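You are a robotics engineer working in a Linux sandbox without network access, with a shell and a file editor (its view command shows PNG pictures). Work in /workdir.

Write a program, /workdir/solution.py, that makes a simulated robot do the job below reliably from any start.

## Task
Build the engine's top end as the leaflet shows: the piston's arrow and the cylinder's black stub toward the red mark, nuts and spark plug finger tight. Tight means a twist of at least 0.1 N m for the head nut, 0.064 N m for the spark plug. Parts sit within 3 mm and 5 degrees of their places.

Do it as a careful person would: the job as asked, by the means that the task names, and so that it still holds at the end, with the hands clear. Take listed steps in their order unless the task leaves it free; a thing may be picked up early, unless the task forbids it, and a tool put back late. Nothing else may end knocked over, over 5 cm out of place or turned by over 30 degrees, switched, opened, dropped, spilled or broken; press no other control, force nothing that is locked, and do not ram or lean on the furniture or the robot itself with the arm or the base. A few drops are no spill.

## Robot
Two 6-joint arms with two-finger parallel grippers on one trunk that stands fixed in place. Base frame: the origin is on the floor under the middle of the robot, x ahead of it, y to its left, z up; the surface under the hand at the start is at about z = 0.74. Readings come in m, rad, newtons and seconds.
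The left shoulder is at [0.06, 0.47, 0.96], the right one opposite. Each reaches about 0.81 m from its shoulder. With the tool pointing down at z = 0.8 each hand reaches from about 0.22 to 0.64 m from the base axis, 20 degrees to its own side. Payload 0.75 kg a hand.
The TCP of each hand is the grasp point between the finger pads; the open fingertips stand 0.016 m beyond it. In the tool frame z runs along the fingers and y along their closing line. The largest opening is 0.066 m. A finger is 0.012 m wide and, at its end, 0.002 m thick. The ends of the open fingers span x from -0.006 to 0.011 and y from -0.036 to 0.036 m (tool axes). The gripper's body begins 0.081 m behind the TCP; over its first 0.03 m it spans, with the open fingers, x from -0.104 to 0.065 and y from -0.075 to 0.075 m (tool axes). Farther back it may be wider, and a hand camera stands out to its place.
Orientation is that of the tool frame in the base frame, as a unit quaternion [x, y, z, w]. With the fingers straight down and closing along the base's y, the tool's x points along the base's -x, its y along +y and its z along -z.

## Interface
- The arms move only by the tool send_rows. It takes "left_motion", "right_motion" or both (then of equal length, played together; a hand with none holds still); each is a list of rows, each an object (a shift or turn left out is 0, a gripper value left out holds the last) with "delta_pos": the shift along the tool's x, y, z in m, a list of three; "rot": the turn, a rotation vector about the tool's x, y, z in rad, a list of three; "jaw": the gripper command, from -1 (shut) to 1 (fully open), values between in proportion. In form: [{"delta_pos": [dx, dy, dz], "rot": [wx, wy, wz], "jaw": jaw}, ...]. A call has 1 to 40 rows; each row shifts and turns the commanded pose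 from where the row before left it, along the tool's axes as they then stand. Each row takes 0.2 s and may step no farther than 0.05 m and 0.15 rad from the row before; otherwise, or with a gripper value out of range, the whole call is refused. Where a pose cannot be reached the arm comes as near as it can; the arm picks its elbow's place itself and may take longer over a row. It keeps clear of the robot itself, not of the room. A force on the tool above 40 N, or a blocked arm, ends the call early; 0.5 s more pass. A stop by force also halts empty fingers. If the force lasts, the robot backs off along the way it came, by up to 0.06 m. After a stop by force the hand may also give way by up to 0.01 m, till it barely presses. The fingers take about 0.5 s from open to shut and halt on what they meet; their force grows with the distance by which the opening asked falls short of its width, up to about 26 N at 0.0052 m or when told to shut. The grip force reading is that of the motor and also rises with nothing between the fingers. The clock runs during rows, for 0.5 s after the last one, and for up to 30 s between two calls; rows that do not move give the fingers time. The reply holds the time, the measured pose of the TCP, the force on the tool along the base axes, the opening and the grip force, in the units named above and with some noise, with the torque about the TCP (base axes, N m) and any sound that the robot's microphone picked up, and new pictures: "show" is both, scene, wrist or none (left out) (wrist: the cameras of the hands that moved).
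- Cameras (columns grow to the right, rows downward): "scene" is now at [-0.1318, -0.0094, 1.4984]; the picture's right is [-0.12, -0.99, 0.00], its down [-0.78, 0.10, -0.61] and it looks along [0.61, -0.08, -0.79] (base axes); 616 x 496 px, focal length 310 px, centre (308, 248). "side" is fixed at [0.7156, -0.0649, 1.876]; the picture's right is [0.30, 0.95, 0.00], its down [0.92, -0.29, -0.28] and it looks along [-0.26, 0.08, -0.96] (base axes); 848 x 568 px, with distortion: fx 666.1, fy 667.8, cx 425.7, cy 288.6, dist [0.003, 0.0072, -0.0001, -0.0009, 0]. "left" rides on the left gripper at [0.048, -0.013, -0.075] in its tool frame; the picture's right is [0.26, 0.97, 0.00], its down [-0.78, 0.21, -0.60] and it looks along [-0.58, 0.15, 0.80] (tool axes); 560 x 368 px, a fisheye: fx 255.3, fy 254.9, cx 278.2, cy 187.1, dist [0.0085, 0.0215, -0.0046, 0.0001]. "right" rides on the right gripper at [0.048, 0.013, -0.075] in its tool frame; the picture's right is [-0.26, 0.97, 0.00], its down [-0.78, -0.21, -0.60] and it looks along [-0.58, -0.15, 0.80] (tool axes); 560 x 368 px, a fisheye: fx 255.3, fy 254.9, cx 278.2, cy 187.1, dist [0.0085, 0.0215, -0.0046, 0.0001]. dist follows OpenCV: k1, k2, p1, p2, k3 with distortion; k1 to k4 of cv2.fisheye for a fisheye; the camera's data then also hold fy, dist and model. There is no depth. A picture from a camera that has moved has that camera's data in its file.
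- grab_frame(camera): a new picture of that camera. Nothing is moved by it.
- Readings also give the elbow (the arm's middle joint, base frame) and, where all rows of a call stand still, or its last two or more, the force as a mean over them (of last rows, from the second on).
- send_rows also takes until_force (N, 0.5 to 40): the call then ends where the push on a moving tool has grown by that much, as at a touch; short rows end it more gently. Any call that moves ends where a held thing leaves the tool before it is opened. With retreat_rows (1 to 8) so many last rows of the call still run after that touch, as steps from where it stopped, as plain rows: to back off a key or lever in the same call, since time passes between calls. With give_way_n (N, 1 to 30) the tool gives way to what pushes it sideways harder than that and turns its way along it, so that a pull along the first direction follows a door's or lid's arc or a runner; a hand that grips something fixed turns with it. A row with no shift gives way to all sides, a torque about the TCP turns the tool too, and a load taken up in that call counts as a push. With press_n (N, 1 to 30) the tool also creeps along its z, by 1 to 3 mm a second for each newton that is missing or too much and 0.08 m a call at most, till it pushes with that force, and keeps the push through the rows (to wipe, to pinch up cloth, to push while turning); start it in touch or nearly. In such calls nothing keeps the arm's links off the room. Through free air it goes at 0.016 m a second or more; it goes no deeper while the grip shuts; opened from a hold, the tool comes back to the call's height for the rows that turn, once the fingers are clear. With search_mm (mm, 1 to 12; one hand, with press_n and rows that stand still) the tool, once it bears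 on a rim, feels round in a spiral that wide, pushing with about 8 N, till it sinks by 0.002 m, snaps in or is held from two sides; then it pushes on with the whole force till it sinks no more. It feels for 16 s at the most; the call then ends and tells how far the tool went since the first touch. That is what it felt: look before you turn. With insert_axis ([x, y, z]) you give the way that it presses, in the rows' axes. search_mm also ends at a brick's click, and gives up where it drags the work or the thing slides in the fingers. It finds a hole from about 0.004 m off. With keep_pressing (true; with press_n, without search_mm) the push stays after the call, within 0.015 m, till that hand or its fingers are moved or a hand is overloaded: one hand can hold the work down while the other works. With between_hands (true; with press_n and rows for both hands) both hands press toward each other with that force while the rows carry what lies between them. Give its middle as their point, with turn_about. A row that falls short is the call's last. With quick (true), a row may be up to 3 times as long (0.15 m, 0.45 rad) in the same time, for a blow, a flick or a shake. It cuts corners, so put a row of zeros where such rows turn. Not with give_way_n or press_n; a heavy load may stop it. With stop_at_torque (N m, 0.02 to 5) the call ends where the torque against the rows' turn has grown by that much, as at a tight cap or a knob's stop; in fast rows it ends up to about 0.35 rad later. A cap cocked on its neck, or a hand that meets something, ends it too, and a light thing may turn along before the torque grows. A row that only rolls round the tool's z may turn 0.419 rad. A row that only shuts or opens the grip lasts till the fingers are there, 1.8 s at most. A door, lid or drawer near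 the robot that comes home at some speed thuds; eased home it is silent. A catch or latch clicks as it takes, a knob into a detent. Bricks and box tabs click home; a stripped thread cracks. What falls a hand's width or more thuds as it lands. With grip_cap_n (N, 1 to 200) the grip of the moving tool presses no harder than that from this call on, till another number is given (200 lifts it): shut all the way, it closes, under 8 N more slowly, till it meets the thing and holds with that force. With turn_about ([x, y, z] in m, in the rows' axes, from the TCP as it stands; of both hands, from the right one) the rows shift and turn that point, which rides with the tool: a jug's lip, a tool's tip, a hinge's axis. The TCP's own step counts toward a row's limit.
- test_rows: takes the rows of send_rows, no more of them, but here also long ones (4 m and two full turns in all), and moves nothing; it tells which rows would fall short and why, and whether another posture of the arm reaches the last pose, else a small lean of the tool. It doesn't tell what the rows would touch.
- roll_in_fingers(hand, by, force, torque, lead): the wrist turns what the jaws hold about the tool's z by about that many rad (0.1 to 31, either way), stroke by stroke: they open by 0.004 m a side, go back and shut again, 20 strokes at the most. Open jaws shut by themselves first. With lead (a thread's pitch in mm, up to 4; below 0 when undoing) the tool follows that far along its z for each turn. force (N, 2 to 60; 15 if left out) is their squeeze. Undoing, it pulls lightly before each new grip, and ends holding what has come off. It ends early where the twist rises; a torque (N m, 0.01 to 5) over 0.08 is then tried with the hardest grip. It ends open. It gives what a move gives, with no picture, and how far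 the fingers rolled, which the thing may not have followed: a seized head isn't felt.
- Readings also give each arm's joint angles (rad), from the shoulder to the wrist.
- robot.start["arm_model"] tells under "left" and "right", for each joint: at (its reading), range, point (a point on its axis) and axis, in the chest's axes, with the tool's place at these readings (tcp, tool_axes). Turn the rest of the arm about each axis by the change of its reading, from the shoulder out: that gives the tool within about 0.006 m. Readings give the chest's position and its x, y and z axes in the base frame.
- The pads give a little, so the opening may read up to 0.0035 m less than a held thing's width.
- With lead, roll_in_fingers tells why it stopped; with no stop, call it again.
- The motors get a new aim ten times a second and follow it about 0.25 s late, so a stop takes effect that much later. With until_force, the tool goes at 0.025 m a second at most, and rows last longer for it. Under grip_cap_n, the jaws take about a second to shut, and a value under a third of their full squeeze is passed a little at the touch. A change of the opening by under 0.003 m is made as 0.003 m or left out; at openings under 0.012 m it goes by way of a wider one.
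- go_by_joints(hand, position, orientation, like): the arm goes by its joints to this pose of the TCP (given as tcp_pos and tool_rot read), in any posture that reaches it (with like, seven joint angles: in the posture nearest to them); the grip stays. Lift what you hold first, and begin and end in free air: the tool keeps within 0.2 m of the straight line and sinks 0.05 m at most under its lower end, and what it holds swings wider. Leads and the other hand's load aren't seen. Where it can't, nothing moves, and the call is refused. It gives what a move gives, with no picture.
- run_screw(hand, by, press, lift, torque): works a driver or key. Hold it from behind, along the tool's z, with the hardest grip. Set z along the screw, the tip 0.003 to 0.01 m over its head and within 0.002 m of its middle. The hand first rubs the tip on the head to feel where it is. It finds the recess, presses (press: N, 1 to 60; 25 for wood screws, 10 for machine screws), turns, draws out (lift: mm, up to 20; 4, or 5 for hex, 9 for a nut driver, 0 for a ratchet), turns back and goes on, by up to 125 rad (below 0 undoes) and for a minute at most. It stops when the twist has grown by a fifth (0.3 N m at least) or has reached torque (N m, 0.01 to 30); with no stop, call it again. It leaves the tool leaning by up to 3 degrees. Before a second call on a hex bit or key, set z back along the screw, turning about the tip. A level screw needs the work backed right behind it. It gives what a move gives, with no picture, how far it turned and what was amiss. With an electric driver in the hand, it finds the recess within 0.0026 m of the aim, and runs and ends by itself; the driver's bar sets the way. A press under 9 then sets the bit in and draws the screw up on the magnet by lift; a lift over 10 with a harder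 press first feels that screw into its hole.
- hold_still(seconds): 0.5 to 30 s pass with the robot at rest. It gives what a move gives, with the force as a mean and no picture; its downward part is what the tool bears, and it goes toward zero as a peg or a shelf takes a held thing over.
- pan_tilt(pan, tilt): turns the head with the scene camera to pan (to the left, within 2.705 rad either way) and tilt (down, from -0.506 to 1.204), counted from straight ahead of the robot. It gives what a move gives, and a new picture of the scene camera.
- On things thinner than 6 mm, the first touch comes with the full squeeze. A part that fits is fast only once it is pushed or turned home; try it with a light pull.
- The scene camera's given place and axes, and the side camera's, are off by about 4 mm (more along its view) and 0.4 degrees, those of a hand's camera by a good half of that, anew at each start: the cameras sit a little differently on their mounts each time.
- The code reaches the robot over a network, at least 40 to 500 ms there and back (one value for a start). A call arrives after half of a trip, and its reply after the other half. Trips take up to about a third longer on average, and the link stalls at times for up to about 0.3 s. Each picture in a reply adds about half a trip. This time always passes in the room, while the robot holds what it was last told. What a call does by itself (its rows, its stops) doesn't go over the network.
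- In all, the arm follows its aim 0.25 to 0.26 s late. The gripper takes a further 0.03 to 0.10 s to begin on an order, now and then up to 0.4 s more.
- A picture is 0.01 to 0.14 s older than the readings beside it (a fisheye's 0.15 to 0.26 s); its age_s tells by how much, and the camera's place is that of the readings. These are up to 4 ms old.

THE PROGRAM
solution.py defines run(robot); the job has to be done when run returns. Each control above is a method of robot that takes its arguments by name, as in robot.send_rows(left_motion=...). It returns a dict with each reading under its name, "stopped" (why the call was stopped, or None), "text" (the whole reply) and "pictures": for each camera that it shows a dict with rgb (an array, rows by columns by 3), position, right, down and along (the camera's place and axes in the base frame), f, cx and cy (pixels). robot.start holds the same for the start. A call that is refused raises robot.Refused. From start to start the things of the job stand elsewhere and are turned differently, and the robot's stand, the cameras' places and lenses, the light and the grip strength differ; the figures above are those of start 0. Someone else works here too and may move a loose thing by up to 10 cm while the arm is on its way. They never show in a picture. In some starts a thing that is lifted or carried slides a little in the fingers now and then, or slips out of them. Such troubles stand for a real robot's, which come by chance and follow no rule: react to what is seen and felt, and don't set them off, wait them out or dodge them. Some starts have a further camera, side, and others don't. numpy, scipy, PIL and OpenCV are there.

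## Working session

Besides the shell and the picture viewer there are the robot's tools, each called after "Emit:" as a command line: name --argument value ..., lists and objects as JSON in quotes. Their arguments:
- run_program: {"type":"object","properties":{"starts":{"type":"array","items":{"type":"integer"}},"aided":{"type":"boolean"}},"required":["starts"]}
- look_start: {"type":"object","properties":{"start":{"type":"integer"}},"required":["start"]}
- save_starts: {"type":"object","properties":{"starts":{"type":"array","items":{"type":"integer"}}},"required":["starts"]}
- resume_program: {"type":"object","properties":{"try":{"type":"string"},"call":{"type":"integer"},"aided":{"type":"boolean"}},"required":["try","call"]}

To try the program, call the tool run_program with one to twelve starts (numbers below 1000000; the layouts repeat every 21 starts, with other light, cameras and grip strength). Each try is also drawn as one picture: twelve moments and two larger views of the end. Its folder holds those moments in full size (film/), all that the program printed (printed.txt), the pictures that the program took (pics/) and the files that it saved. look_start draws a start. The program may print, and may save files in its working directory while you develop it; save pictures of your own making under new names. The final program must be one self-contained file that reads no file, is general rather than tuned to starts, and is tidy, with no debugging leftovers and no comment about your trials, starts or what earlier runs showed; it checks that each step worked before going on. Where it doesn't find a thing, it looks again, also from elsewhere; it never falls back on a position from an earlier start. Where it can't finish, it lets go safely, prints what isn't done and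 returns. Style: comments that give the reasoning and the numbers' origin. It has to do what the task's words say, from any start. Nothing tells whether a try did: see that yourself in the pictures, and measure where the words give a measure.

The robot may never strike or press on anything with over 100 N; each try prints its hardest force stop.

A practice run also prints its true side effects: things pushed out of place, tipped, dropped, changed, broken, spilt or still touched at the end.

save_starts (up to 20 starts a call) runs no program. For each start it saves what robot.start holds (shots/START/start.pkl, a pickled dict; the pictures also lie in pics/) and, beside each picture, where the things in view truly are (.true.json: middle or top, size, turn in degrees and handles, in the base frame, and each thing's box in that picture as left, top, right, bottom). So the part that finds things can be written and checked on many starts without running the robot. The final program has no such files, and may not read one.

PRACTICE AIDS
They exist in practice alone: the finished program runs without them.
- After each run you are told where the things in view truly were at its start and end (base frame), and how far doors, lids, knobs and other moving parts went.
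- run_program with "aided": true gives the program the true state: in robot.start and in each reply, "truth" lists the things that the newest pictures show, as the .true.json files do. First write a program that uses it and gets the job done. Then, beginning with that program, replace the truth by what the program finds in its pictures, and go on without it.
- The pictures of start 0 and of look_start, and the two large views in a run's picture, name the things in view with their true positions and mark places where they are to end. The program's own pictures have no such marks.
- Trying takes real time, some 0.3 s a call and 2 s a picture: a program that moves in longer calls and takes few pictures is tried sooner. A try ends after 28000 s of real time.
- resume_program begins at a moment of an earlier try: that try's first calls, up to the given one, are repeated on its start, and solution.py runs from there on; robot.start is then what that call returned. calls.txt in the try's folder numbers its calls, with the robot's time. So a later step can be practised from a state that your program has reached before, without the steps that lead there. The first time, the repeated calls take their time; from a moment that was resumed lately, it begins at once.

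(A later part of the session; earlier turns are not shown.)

```bash
cd /workdir; ls; wc -l src/*; cat dev/build.sh; cat dev/main.py
```

```text
__pycache__
dev
pics
runs
shots
solution.py
src
start0
view
   126 src/a_geom.py
   122 src/b_shape.py
   238 src/c_view.py
   233 src/d_parts.py
    73 src/e_arm.py
    95 src/f_belief.py
   154 src/g_motion.py
   301 src/h_rig.py
   144 src/j_spot.py
   343 src/k_find.py
   341 src/m_handle.py
   517 src/p_job.py
  2687 total
#!/bin/bash
# usage: build.sh "step step ..." [run snapname]
cd /workdir; cat src/[a-y]_*.py dev/harness.py ${MAIN:-dev/main.py} > solution.py
echo "TODO='$1'.split()" >> solution.py
if [ -n "$2" ]; then f=$(ls runs/$2/snap_$3_*.b64); n=${f##*_}; n=${n%.b64}; echo "RESUME=('$(cat $f)',$n)" >> solution.py; echo resume $2 call $n; fi
python -m py_compile solution.py && wc -l solution.py
RESUME=None
def main(robot):
    job=restore(robot,*RESUME) if RESUME else Job(robot)
    if not RESUME: job.next=0
    if len(TODO)>1: globals()[TODO[1]](job)
    steps=job.steps()
    while job.next<min(len(steps),int(TODO[0])):
        name,step=steps[job.next]; note('=====',name)
        if not job.attempt(step,4): note('GAVE UP',name); print('GAVE UP',name); break
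        job.next+=1; snapshot(job,'s%d'%job.next)
    for arm in job.arms: job.attempt(lambda: job.clear_off(arm),3)

def later(job):
    for a in job.arms: vars(a).pop("play",0); vars(a).pop("lead",0); vars(a).pop("weight",0); a.read(job.robot.start); a.halt(); a.way_out=None
def lost_piston(job):
    later(job); p=job.part(PISTON); p.set(pose((0.44,-0.17,0.8)),LYING_DOUBT); p.trust=0
def lost_nut(job):
    later(job); a=job.right; p=min((p for p in job.parts if p.kind is NUT and p.parent is None),key=lambda p:-99 if not any(norm(t['centre']-p.middle)<0.02 for t in DEV['truth']['last']) else 0)
    p.set(pose(carry(a.T,TIP)-0.009*Z,rz(heading(a.T[:3,1])+np.pi/2)),LYING_DOUBT); p.trust=0; a.way_out=a.T@APPROACH[-1]
def pinch(job):
    arm=job.right; part=job.part(HEAD_GASKET); kind=part.kind
    job.fetch(part,arm,kind.costs)
    spot=job.free_spots(part,[arm])[0]; T=pose(spot,rz(heading(spot-SHOULDER['right'])))
    T=nearest(T@kind.turns,part.T); note('spot',spot)
    job.travel(arm,joints_for('right',shifted(T,0.03*Z)@inv(part.local))); job.settle(arm,shifted(T,0.012*Z)@inv(part.local),-Z,2*MM,tries=3); job.let_go(arm,T,doubt(3,3))
    for pitch,force in ((0,2),(0,6),(20,4),(40,4),(20,0.5)):
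        job.locate(part); note('lies',part.T[:3,3],truth_off(job,part))
        G=np.array([g[0] for g in grips([(0,0,0)],(0,180),[pitch],0,58)]); tools=part.T@G
        tools=shifted(tools,5*MM*np.sin(pitch*DEG)*Z)
        c=posture_costs(arm,shifted(tools,0.004*Z)[:,None]@APPROACH,0.066,job.obstacles(arm,[part])); k=c.argmin(); note('costs',c)
        if np.isinf(c[k]): continue
        job.jaw(arm,0.066); job.travel(arm,joints_for('right',shifted(tools[k],0.04*Z)))
        for h in (0.025,0.008):
            job.settle(arm,shifted(tools[k],h*Z),-Z,1*MM,tries=3); job.track(*job.shoot(arm),part,0.36)
            tools=shifted(part.T@G,5*MM*np.sin(pitch*DEG)*Z)
        job.slide(arm,shifted(tools[k],-0.001*Z),-force*Z); note('down',mmdeg(change_between(tools[k],arm.T)))
        job.jaw(arm,0,10); job.send({arm:[{}]*2}); note('pinch',pitch,force,arm.opening,mmdeg(change_between(tools[k],arm.T)),job.reply['right_contact_force'])
        job.slide(arm,shifted(arm.T,0.025*Z)); job.shoot(arm); note('lifted',arm.opening,truth_off(job,part))
        job.slide(arm,shifted(tools[k],0.002*Z)); job.jaw(arm,0.066); job.slide(arm,shifted(tools[k],0.05*Z),pace=2*GENTLE)
        part.loosen(doubt(3,3))

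def flat(job):
    later(job); p=job.part(HEAD_GASKET); p.set(pose((0.58,-0.37,0.8)),LYING_DOUBT); p.trust=0
    job.attempt(lambda: job.stack(p,DECK,STUD_TOP,8),4)

def lost_sheet(job):
    later(job); p=job.part(HEAD_GASKET); p.set(job.engine.T@pose((0.004,0.002,0.178)),LYING_DOUBT); p.trust=0
```

```bash
cd /workdir; cat src/j_spot.py src/k_find.py
```

```text
# ----------------------------------------------------------------------------------------------
# Telling parts in a picture: colour says where to try, and a part's edges and outline must fit.
# ----------------------------------------------------------------------------------------------

SIGHT = 0.42                    # m; farther from a hand's camera a nut is under 10 pixels wide
# How well a part must fit to count as seen: more than anything else on the table fits it.  The
# large ones come first, so that no small part is seen in a large one's details.
PROOF = {BASE_GASKET: 0.8, HEAD_GASKET: 0.8, CYLINDER: 0.92, HEAD: 0.66,
         PISTON: 0.65, PLUG: 0.68, PIN: 0.75, NUT: 0.62}
GRACE = 0.12                    # glare or a low view may take so much from a true part's fit


def ramp(value, low, high):
    return np.clip((value - low) / (high - low), 0, 1)


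def blobs(mask, least):
    """The pixels of each connected patch that has at least so many."""
    count, labels, stats, _ = cv2.connectedComponentsWithStats(mask.astype(np.uint8))
    return [np.argwhere(labels == k)[:, ::-1] for k in range(1, count) if stats[k, 4] >= least]


def hues(view):
    """Redness and blueness against green, which don't change with the light's strength, and the
    pixels that may be wood."""
    logs = np.log(view.soft + 12)
    red, blue = logs[..., 0] - logs[..., 1], logs[..., 2] - logs[..., 1]
    return red, blue, (red > 0.1) & (blue < -0.18) & (view.clear > 0)


def middle_height(shape):
    """About how high a loose part's middle lies, on the table, a board or its rest."""
    return TABLE + max(0.018, 0.005 + (shape.high - shape.low).min() / 2)


class Tints:
    """How much of each part's colour each pixel has, from 0 to 1, on the table or at a height.

    Colours count from that of the wood, which takes out the camera's cast.  On the engine's dark
    plate, metal is what is bright.  Pixels that show known things, or lie out of bounds, are `taken`.
    """

    def __init__(self, view, bounds, engine, height=None):
        self.view, self.bounds, self.height = view, bounds, height
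        pixels = np.dstack(np.meshgrid(range(view.width), range(view.height)))
        ground = view.on_level(pixels, height or TABLE)[..., :2]
        self.taken = view.covered(view.covers, 4, height or TABLE + 0.012) | (view.clear == 0)
        self.taken |= ((ground < bounds[0] - 0.01) | (ground > bounds[1] + 0.1)).any(2)
        plate = view.covered([(ENGINE, inv(view.T) @ engine)], 3) & ~self.taken & (height is None)
        red, blue, wood = hues(view)
        if wood.any():
            red, blue = red - np.median(red[wood]), blue - np.median(blue[wood])
        grey, bright = ramp(blue, 0.1, 0.22), view.soft.mean(2)
        if plate.any():
            grey[plate] *= ramp(bright[plate] / np.percentile(bright[plate], 35), 1.3, 1.7)
        self.maps = {'grey': grey, 'green': ramp(-red, 0.33, 0.48),
                     'brass': ramp(-blue - red, 0.15, 0.35) * (blue < -0.1),
                     'copper': ramp(red - np.maximum(blue, 0), 0.08, 0.18) * (red < 0.6)}

    def of(self, kind):
        return (self.maps[kind.colour] * ~self.taken).astype(np.float32)

    def peaks(self, kind):
        """Places where a patch of a part's colour lies that is about as large as the part."""
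        x, y = np.meshgrid(*(np.arange(a, b, 0.003) for a, b in self.bounds.T))
        places = np.dstack([x, y, np.full_like(x, self.height or middle_height(kind.shape))])
        tint, radius = sample(self.of(kind), self.view.project(places)), kind.shape.radius / 0.003
        _, labels, stats, _ = cv2.connectedComponentsWithStats(grown(tint > 0.4, 1).astype(np.uint8))
        size = np.bincount(labels.ravel(), tint.ravel()) / radius ** 2
        blurred = cv2.GaussianBlur(tint * ((size > 0.25) & (size < 3.5))[labels], (0, 0), radius / 2)
        top = (blurred == cv2.dilate(blurred, np.ones((9, 9)))) & (blurred > 0.1)
        return places[top][np.argsort(-blurred[top])][:6]

    def take(self, shape, T):
        self.taken |= grown(self.view.outline(shape, T), 3)

    def in_sight(self, shape, T):
        """Whether a shape is near enough, and 70 % of it are in the picture and not hidden."""
        shown = self.view.shows(self.view.pixel(carry(T, shape.corners))).mean()
        return norm(T[:3, 3]) < SIGHT and shown > 0.7 and self.taken[self.view.outline(shape, T)].mean() < 0.3

    def filling(self, kind, T):
        """The share of a part's outline that has its colour, less the colour that spills out."""
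        inside, tint = self.view.outline(kind.shape, T), self.of(kind)
        spill = tint[grown(inside, int(np.sqrt(inside.sum()) / 2)) & ~grown(inside, 2)].sum()
        return float((tint[inside].sum() - spill) / ((inside & ~self.taken).sum() + 1))

    def recognise(self, kind, place):
        """The best fit of a part near a place, with its `surplus` over the proof needed.  It is
        tried all ways that it may lie, and then tilted, for it may rest on an edge."""
        view, shape, centred = self.view, kind.shape, pose(kind.shape.middle)
        view.covers, pixels = [], view.f[0] / norm(place - view.T[:3, 3])       # to a metre
        spread = int(shape.radius * pixels > 40) + 1
        found = view.scan(shape, inv(view.T) @ pose(place) @ kind.rests,
                          int((0.006 + shape.radius / 4) * pixels), spread)
        for degrees, spread in ((9, spread), (4, 1)):
            tilted = [T @ centred @ pose(R=turn(v)) @ inv(centred)
                      for _, T in found[:8] for v in RANDOM.normal(0, degrees * DEG, (5, 3))]
            found = view.scan(shape, [T for _, T in found[:8]] + tilted, 4, spread)
        fits = [view.fit(shape, T, doubt_at(doubt(4, 8), inv(centred)), width=1.7) for _, T in found[:6]]
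        fit = max(fits, key=lambda f: f.score + 0.3 * self.filling(kind, f.T), default=Fit(None, None, 0.0, 0))
        if fit.count and self.in_sight(shape, fit.T):
            # Glare takes the colour from a metal and blur takes its edges, so either makes up for the other.
            fit.surplus = fit.score + 0.4 * self.filling(kind, fit.T) - PROOF[kind]
        return fit


def stub_evidence(view, T):
    """Up to 0.5 for each end that speaks for a cylinder at T having its stub at +x, as much below
    0 for each that speaks against it.

    Fins in the shade are as dark as the stub, so it is only looked for where it would stand out
    from the body.  There it is a third as bright as what lies beyond it, and bare table 0.85 times.
    """
    eye, evidence = inv(T)[:3, 3], 0.0
    disc = np.vstack([ring(d, 2 * d, (0, 20.5)) for d in (4, 8, 12, 16)])
    for end in (1, -1):
        patches = []
        for xs in (np.arange(42, 49, 0.5), np.arange(54, 62, 0.5)):
            points = np.vstack([np.insert(disc, 0, end * x, axis=1) for x in xs]) * MM
            free = ~CYLINDER.walls.hides(eye, 2 * points - eye, 1 * MM) & view.sees(carry(T, points), 2 * MM)
            u, v = np.unique(np.rint(view.pixel(carry(T, points[free]))).astype(int), axis=0).T
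            patches.append(view.soft[v, u].mean(1) + 1)
        pixels = min(map(len, patches))
        if pixels:
            darker = np.log(np.percentile(patches[1], 80) / np.median(patches[0]))
            evidence += end * np.clip(darker - 0.6, -0.5, 0.5) * min(pixels / 25, 1)
    return evidence


def arrow_evidence(view, T):
    """Up to 1 if a piston at T has its arrow toward +x, and down to -1 if toward -x: the barbs
    are dark, and the crown beside the shaft is bright."""
    barbs = np.array([(x, side * y, 34) for x, y in ((3, 4), (3, 5.5), (5, 4)) for side in (-1, 1)]) * MM
    barbs, blanks = (carry(T, points) for points in (barbs, barbs * [-1, 1.3, 1]))
    seen = view.sees(barbs, 1 * MM) & view.sees(blanks, 1 * MM)
    if not seen.any() or -unit(barbs[0]) @ T[:3, 2] < 0.25:
        return 0.0
    dark, bright = (sample(view.soft, view.pixel(points[seen])).mean() + 1 for points in (barbs, blanks))
    return float(np.clip(3 * np.log(bright / dark), -1, 1) * seen.mean())


EVIDENCE = {CYLINDER: stub_evidence, PISTON: arrow_evidence}        # these two have a way to face

# ----------------------------------------------------------------------------------------------
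# Finding things: the fixtures with the head's camera, the parts with those of the hands.
# ----------------------------------------------------------------------------------------------

HEAD_DOUBT = doubt(np.array([4, 4, 8]), 0.45)       # of the head's camera, as the interface tells
HEAD_POSES = [(0.0, 0.95), (-0.25, 1.0), (0.2, 0.85)]       # pan and tilt for further looks
WALL = Shape().prism(box(2000, 100, at=(0, -50)), 0, 1500, edges='').done()
SURE = 2                # the highest trust


def flat_doubt(mm, deg):
    """Of a thing that stands flat on the table."""
    return doubt(np.array([mm, mm, 0.3]), np.array([0.1, 0.1, deg]))


def all_round(marks, offset):
    """Poses on the table that have their point `offset` (mm) under one of the marks."""
    return [T for x, y, _ in marks for T in pose((x, y, TABLE), spun(6)) @ pose(-np.r_[offset, 0] * MM)]


def nearest(poses, T):
    """The one of these poses that is turned least from T."""
    return poses[np.einsum('nij,ij->n', poses[:, :3, :3], T[:3, :3]).argmax()]


def apart(part, T, turns):
    """By how far, and by what angle, a part is from a pose, or from the nearest of its turns."""
    T = nearest(T @ turns, part.T)
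    return norm(carry(T, part.shape.middle) - part.middle), norm(change_between(T, part.T)[3:])


class Finder(Rig):
    def __init__(self, robot):
        super().__init__(robot)
        self.head_camera = Frame(self.belief, np.eye(4), HEAD_DOUBT)
        self.bounds = None      # the least and the most x and y at which parts may lie

    def park(self, arm):
        if norm(arm.true_q - self.home(arm)) > 0.1:
            self.travel(arm, self.home(arm))

    def open_hand(self, arm):
        """Wide open, the fingers hide least from the hand's camera."""
        if arm.opening < FULL_OPENING - 0.006:
            if self.gaps(arm, arm.true_q[None], FULL_OPENING)[0] < 0.008:
                self.park(arm)
            self.jaw(arm, FULL_OPENING)

    # -- The fixtures ----------------------------------------------------------------------------

    def survey(self):
        """Finds what stands on the table from the head; what is missing is looked for anew."""
        for arm in self.arms:
            self.park(arm)
        for turned in [None] + HEAD_POSES:
            reply = (self.robot.grab_frame(camera='scene') if turned is None
                     else self.robot.pan_tilt(pan=turned[0], tilt=turned[1]))
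            self.read_overview(View(reply['pictures']['scene']))
            if all(thing.trust for thing in self.fixtures):
                return
        if not self.engine.trust:
            raise Trouble("the engine isn't to be seen")

    def read_overview(self, view):
        view.camera = self.head_camera
        view.camera.set(view.told, HEAD_DOUBT)
        if self.engine.trust:
            self.track(view, self.engine, 0.35)
        else:
            red, green, blue = np.moveaxis(view.soft, 2, 0)
            marks = [view.on_level(pixels.mean(0), TABLE + PLATE * MM)
                     for pixels in blobs((red > 1.9 * green) & (green < 1.45 * blue) & (red > 60), 6)]
            marks = [mark for mark in marks if 0.25 < mark[0] < 0.75 and abs(mark[1]) < 0.5]
            if not self.find_fixture(view, self.engine, all_round(marks, (71.5, 0)), 2):
                return
            self.find_table(view)
        if not self.leaflet.trust:
            guesses = [pose((x, y, TABLE), rz(a * DEG)) for x in self.engine.T[0, 3] + np.arange(0.12, 0.4, 0.03)
                       for y in np.arange(-0.3, 0.5, 0.05) for a in range(-30, 31, 5)]
            self.find_fixture(view, self.leaflet, guesses, 8, 1)
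        for board, gasket in zip(self.boards, (BASE_GASKET, HEAD_GASKET)):
            if not board.trust:
                self.arrange(view)
                marks = Tints(view, self.bounds, self.engine.T).peaks(gasket)
                self.find_fixture(view, board, all_round(marks, GASKET_REST), 3)

    def find_fixture(self, view, thing, guesses, reach, spread=0):
        """Takes the best of these poses on the table, if its edges fit."""
        self.arrange(view, [thing])
        found = view.scan(thing.shape, [inv(view.T) @ T for T in guesses], reach, spread)
        fits = [view.fit(thing.shape, T, flat_doubt(10, 5), width=1.7) for _, T in found[:8]]
        best = max(fits, key=lambda fit: fit.score * min(fit.count, 150), default=None)
        if best is not None and best.score > 0.4:
            T = view.T @ best.T
            thing.set(pose((*T[:2, 3], TABLE), rz(heading(T[:3, 0]))), flat_doubt(12, 3))
            thing.trust = SURE * self.track(view, thing, 0.35).good
        note('fixture', len(guesses), best and best.score, best and best.count, thing.T[:3, 3], heading(thing.T[:3, 0]) / DEG, thing.trust)  #D
        return thing.trust

    def find_table(self, view):
        """The table's near edge and, with the wall beside it, its right edge.  The floor under it
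        takes on its hue, but is only half as red.  Its rim is wooden too, and seems to lie up to
        20 mm farther out.  It is 1.2 m wide, and no hand reaches beyond x = 0.78."""
        view.T = view.camera.T
        red, _, wood = hues(view)
        top = cv2.blur(red, (3, 3)) > 0.75 * np.percentile(red[wood], 75)
        places = view.on_level(max(blobs(top, 1), key=len), TABLE)
        near, right = np.percentile(places[np.abs(places[:, 1]) < 0.4, 0], 0.3), np.percentile(places[:, 1], 0.1)
        self.bounds = np.array([(near + 0.02, right + 0.02), (0.78, min(right + 1.16, 0.5))])
        self.room.append((WALL, pose((0.5, right, 0))))

    def calibrate(self, arm):
        """Looks at the engine from several sides, which shows the errors of the arm's joints."""
        target = carry(self.engine.T, np.array([(*stud, z) for stud in STUDS for z in (20, 100, 170)]) * MM)
        rays, good = [], 0
        for distance, slope in ((0.3, 50), (0.24, 35), (0.24, 65), (0.22, 45), (0.3, 55), (0.26, 40)):
            view = good < 4 and self.look_from(arm, target, distance, slope, rays)
            if view:
                rays.append(view.camera.T[:3, 2])
                good += self.track(view, self.engine).good
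        self.park(arm)
        if good < 2:
            raise Trouble("the %s hand's camera doesn't make out the engine" % arm.side)

    # -- The parts -------------------------------------------------------------------------------

    def adopt(self, view, part, fit):
        part.set(view.T @ fit.T, doubt_at(LYING_DOUBT, pose(-part.shape.middle)))
        self.accept(view, part, fit)
        part.trust = 1

    def over_engine(self, part):
        place = carry(inv(self.engine.T), part.middle)
        return norm(place[:2]) < 0.075 and place[2] > (DECK - 5) * MM

    def tints(self, view, height=None):
        """The colours in a hand's picture, on the table or at a height over the engine."""
        arm = view.camera.parent
        view.blank(view.covered([(arm.shape, inv(arm.camera.local))], 2))
        self.arrange(view, self.loose + self.boards)
        bounds = self.bounds if height is None else self.engine.T[:2, 3] + np.array([[-0.07], [0.07]])
        return Tints(view, bounds, self.engine.T, height)

    def glance(self, view, chief=None):
        """Checks the loose parts that are in plain sight, and looks for those that are missing.
        The part `chief` is told afresh where it is thought to lie; that fit is returned."""
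        for thing in [self.engine] + self.boards:
            if thing.trust:
                thing.loosen(flat_doubt(1, 0.3) * (thing is not self.engine))
                self.track(view, thing)
        tints, told = self.tints(view), None
        if self.boards[1].trust:
            tints.take(PLUG_RING, inv(view.T) @ self.boards[1].T)       # it looks much like a nut
        for part in self.loose:
            if part is not chief:
                if tints.in_sight(part.shape, inv(view.T) @ part.T):
                    part.trust = min(part.trust + (1 if self.track(view, part).good else -1), SURE)
                if part.trust:
                    tints.take(part.shape, inv(view.T) @ part.T)
        if chief is not None:
            round_it = self.tints(view, chief.middle[2]) if self.over_engine(chief) else tints
            told = round_it.recognise(chief.kind, chief.middle)
            if told.surplus > -GRACE:
                tints.take(chief.shape, told.T)
        for kind in PROOF:
            missing = [part for part in self.parts if part.kind is kind and not part.trust]
            missing.sort(key=lambda part: -part.grace)
            for place in tints.peaks(kind) if missing else ():
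                # The plug's body passes for the pin, which belongs on the other board.
                doubtful = kind is PIN and not self.part(PLUG).trust and norm(place - self.boards[0].middle) > 0.2
                if missing and not doubtful and norm(place - view.T[:3, 3]) < SIGHT:
                    fit = tints.recognise(kind, place)
                    if fit.surplus + missing[0].grace > 0:
                        self.adopt(view, missing[0], fit)
                        note('  spotted', view.pic.get('name'), kind.name, '%.2f' % fit.score, truth_off(self, missing[0]))  #D
                        tints.take(missing.pop(0).shape, fit.T)
        return told

    def cover(self, arm, q, cells, blocking=()):
        """How well, from 0 to 1, the hand's camera sees each cell of the table from each posture."""
        cameras = tool_pose(arm.side, q) @ arm.camera.local
        local = carry(inv(cameras), cells)
        distance = np.linalg.norm(local, axis=2)
        quality = ramp(SIGHT - distance, 0, 0.12) * arm.lens.shows(arm.lens.pixel(local))
        # At slopes under 40 degrees things hide each other.
        quality *= cameras[:, None, 2, 3] - TABLE > np.sin(40 * DEG) * distance
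        for shape, T in blocking:
            for row, camera in zip(quality, cameras):
                row[shape.hides(carry(inv(T), camera[:3, 3]), carry(inv(T), cells), 0.004)] = 0
        return quality

    def outlooks(self, arm):
        """Postures with the hand 0.2 m over the table, clear of anything that may lie there."""
        places = [np.array([x, y, TABLE + 0.2]) for x in np.arange(0.22, 0.66, 0.07)
                  for y in np.arange(-0.54, 0.5, 0.08)]
        q = joints_for(arm.side, np.array([
            pose(p, rz(heading(p - SHOULDER[arm.side]) + a * DEG) @ ry(-pitch * DEG) @ DOWN)
            for p in places for a in (-50, 0, 50) for pitch in (-10, 15, 35)]))
        q = q[arm.strain(q) < 2.5]
        return q[clearance(arm.side, q, FULL_OPENING, self.obstacles(arm, other_arm=False)) > 0.025]

    def search(self, wanted, pictures):
        """Looks over the table until these parts are found, first round where they last were.
        Each picture is taken from where most of what is still unseen is in sight."""
        if all(part.trust for part in wanted):
            return
        x, y = np.meshgrid(*(np.arange(a, b, 0.02) for a, b in self.bounds.T))
        cells = np.c_[x.ravel(), y.ravel(), np.full(x.size, TABLE + 0.015)]
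        # Parts are laid out round the engine, and moved or dropped by 0.1 m at most.
        unseen = np.exp(-(np.linalg.norm(cells - self.engine.T[:3, 3], axis=1) / 0.5) ** 2)
        for part in wanted:
            unseen += 10 * (np.linalg.norm((cells - part.middle)[:, :2], axis=1) < 0.13) * (not part.trust)
        postures = {arm: self.outlooks(arm) for arm in self.arms if arm.held is None}
        # By chance, a second search looks from other places than the first.
        qualities = {arm: self.cover(arm, q, cells) * RANDOM.uniform(0.7, 1, (len(q), 1))
                     for arm, q in postures.items()}
        last = None
        for _ in range(pictures):
            tall, options = [(t.shape, t.T) for t in self.things if t.shape.high[2] > 0.03], []
            for arm, quality in qualities.items():
                few = np.argsort(-quality @ unseen)[:30]
                quality[few] = np.minimum(quality[few], self.cover(arm, postures[arm][few], cells, tall))
                options += [(quality[k] @ unseen * (1 if arm is last else 0.6), arm, k) for k in few]
            _, last, k = max(options, key=lambda option: option[0])
            self.park(self.other(last))
            self.open_hand(last)
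            self.travel(last, postures[last][k])
            self.glance(*self.shoot(last))
            if all(part.trust for part in wanted):
                return
            unseen *= 1 - 0.8 * qualities[last][k]
            qualities[last][k] *= 0.3

    def look_from(self, arm, points, distance, slope, unlike):
        """A picture of these points, or None if the hand can't get a look at them."""
        cost, q = self.vantage(arm, points, distance, slope * DEG, unlike)
        if np.isfinite(cost):
            self.travel(arm, q)
            return self.shoot(arm)[0]

    def looker(self, points, distance):
        """The free hand that can best look at these points; the other gets out of its way."""
        arm = min((arm for arm in self.arms if arm.held is None),
                  key=lambda arm: 4 * norm(points.mean(0) - SHOULDER[arm.side])
                  + self.vantage(arm, points, distance, 55 * DEG)[0])
        self.park(self.other(arm))
        self.open_hand(arm)
        return arm

    def search_engine(self, part):
        """Looks for a lost part on the engine, at all heights from the studs' ends to the deck."""
        ends = carry(self.engine.T, np.array([(*stud, STUD_TOP) for stud in STUDS]) * MM)
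        arm, rays = self.looker(ends, 0.2), []
        for slope in (65, 50, 75):
            view = not part.trust and self.look_from(arm, ends, 0.2, slope, rays)
            if view:
                rays.append(view.camera.T[:3, 2])
                self.track(view, self.engine, 0.38)
                fits = []
                for height in TABLE + np.arange(STUD_TOP * MM + min(part.shape.middle[2], 0.027), DECK * MM, -0.0132):
                    tints = self.tints(view, height)
                    fits += [tints.recognise(part.kind, place) for place in tints.peaks(part.kind)[:2]]
                best = max(fits, key=lambda fit: fit.surplus, default=None)
                note('  on engine', view.pic.get('name'), part.kind.name, np.array([f.surplus for f in fits]), best and best.count and carry(inv(self.engine.T) @ view.T, best.T[:3, 3]) / MM)  #D
                if best is not None and best.surplus + part.grace > 0:
                    self.adopt(view, part, best)

    def inspect(self, part):
        """Looks closely from different sides, until two looks agree on how a part lies.  One of
        them has to prove what it is; the other may fall a little short of that."""
        kind, distance = part.kind, 0.115 + part.shape.radius * 1.2
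        arm = self.looker(carry(part.T, kind.skin), distance)
        turns = pose(R=spun(180)) if kind in EVIDENCE else kind.turns
        rays, misses, agreeing = [], 0, []
        for slope in (55, 45, 65, 40, 55, 70):
            view = misses < 3 and self.look_from(arm, carry(part.T, kind.skin), distance, slope, rays[-2:])
            if not view:
                break
            rays.append(unit(part.middle - view.camera.T[:3, 3]))
            fit = self.glance(view, part)
            note('  inspect', view.pic.get('name'), kind.name, '%.2f' % fit.score, '%+.2f' % fit.surplus, fit.count and np.array(apart(part, view.T @ fit.T, turns)) / [MM, DEG])  #D
            if fit.surplus < -GRACE:
                misses += 1
                continue
            shift, angle = apart(part, view.T @ fit.T, turns)
            agreeing = agreeing * (shift < 0.008 and angle < 35 * DEG) + [fit.surplus]
            if len(agreeing) > 1 and max(agreeing) + part.grace > 0 and self.track(view, part).good:
                part.trust, part.grace = SURE, 0.0
                return self.refine(arm, part, view)
            self.adopt(view, part, fit)
        part.trust = 0

    def facing(self, view, part):
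        """Above 0 if a part faces the way that it is believed to, and below if it is turned round."""
        self.arrange(view, [part])
        return EVIDENCE[part.kind](view, inv(view.T) @ part.T)

    def refine(self, arm, part, view):
        """Makes sure of what a part's edges hardly show."""
        up = part.T[2, :3]
        if part.kind is NUT and up[2] > np.cos(12 * DEG):
            # It stands on its flange, and so is more level than any picture can tell.
            self.belief.tell(part, np.eye(6)[3:5], [-up[1], up[0]], [0.002] * 2)
        if part.kind in GASKETS and up[2] > np.cos(3 * DEG):
            # So does a gasket that has fallen flat on the table or on a board.
            for below in np.array([TABLE, TABLE + BOARD * MM]) - part.T[2, 3]:
                if abs(below) < 2.5 * MM:
                    self.belief.tell(part, np.eye(6)[2:5], [below, -up[1], up[0]], [0.2 * MM, 0.002, 0.002])
        if part.kind is PISTON and self.facing(view, part) < -0.2:
            part.set(part.T @ HALF_TURN, doubt(0.7, 2))
        if part.kind is CYLINDER:
            T, evidence = part.T, self.facing(view, part)
            end = np.sign((SHOULDER[arm.side] - part.middle) @ T[:3, 0])
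            for end, slope in ((end, 65), (-end, 65), (end, 45), (-end, 45), (end, 80)):
                points = carry(T, np.array([(end * x, 0, 21) for x in (45, 58)]) * MM)
                # Seen from across its length, the stub stands out from the body.
                view = abs(evidence) < 0.8 and self.look_from(arm, points, 0.16, slope, [3 * T[:3, 0], -3 * T[:3, 0]])
                if view:
                    self.track(view, part)
                    evidence += self.facing(view, part)
                    note('stub', view.pic.get('name'), end, evidence, truth_off(self, part))  #D
            if evidence < 0:
                part.set(part.T @ HALF_TURN, doubt(0.7, 0.5))

    def locate(self, part):
        """Finds out just how a loose part lies now, wherever it has got to."""
        for _ in range(4):
            # The tall parts are wanted too, for the hand is to come down among them.
            self.search([part] + [self.part(kind) for kind in (CYLINDER, PISTON, HEAD)], 18)
            if not part.trust and self.over_engine(part):
                self.search_engine(part)
            if not part.trust:
                # It may have been taken for another part, so all are looked for anew.
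                for other in self.loose:
                    other.trust = 0
                self.search(self.parts, 18)
            if part.trust:
                self.inspect(part)
            if part.trust:
                return
            part.grace = min(part.grace + GRACE / 3, GRACE)
        raise Trouble("the %s isn't to be found" % part.kind.name)
```

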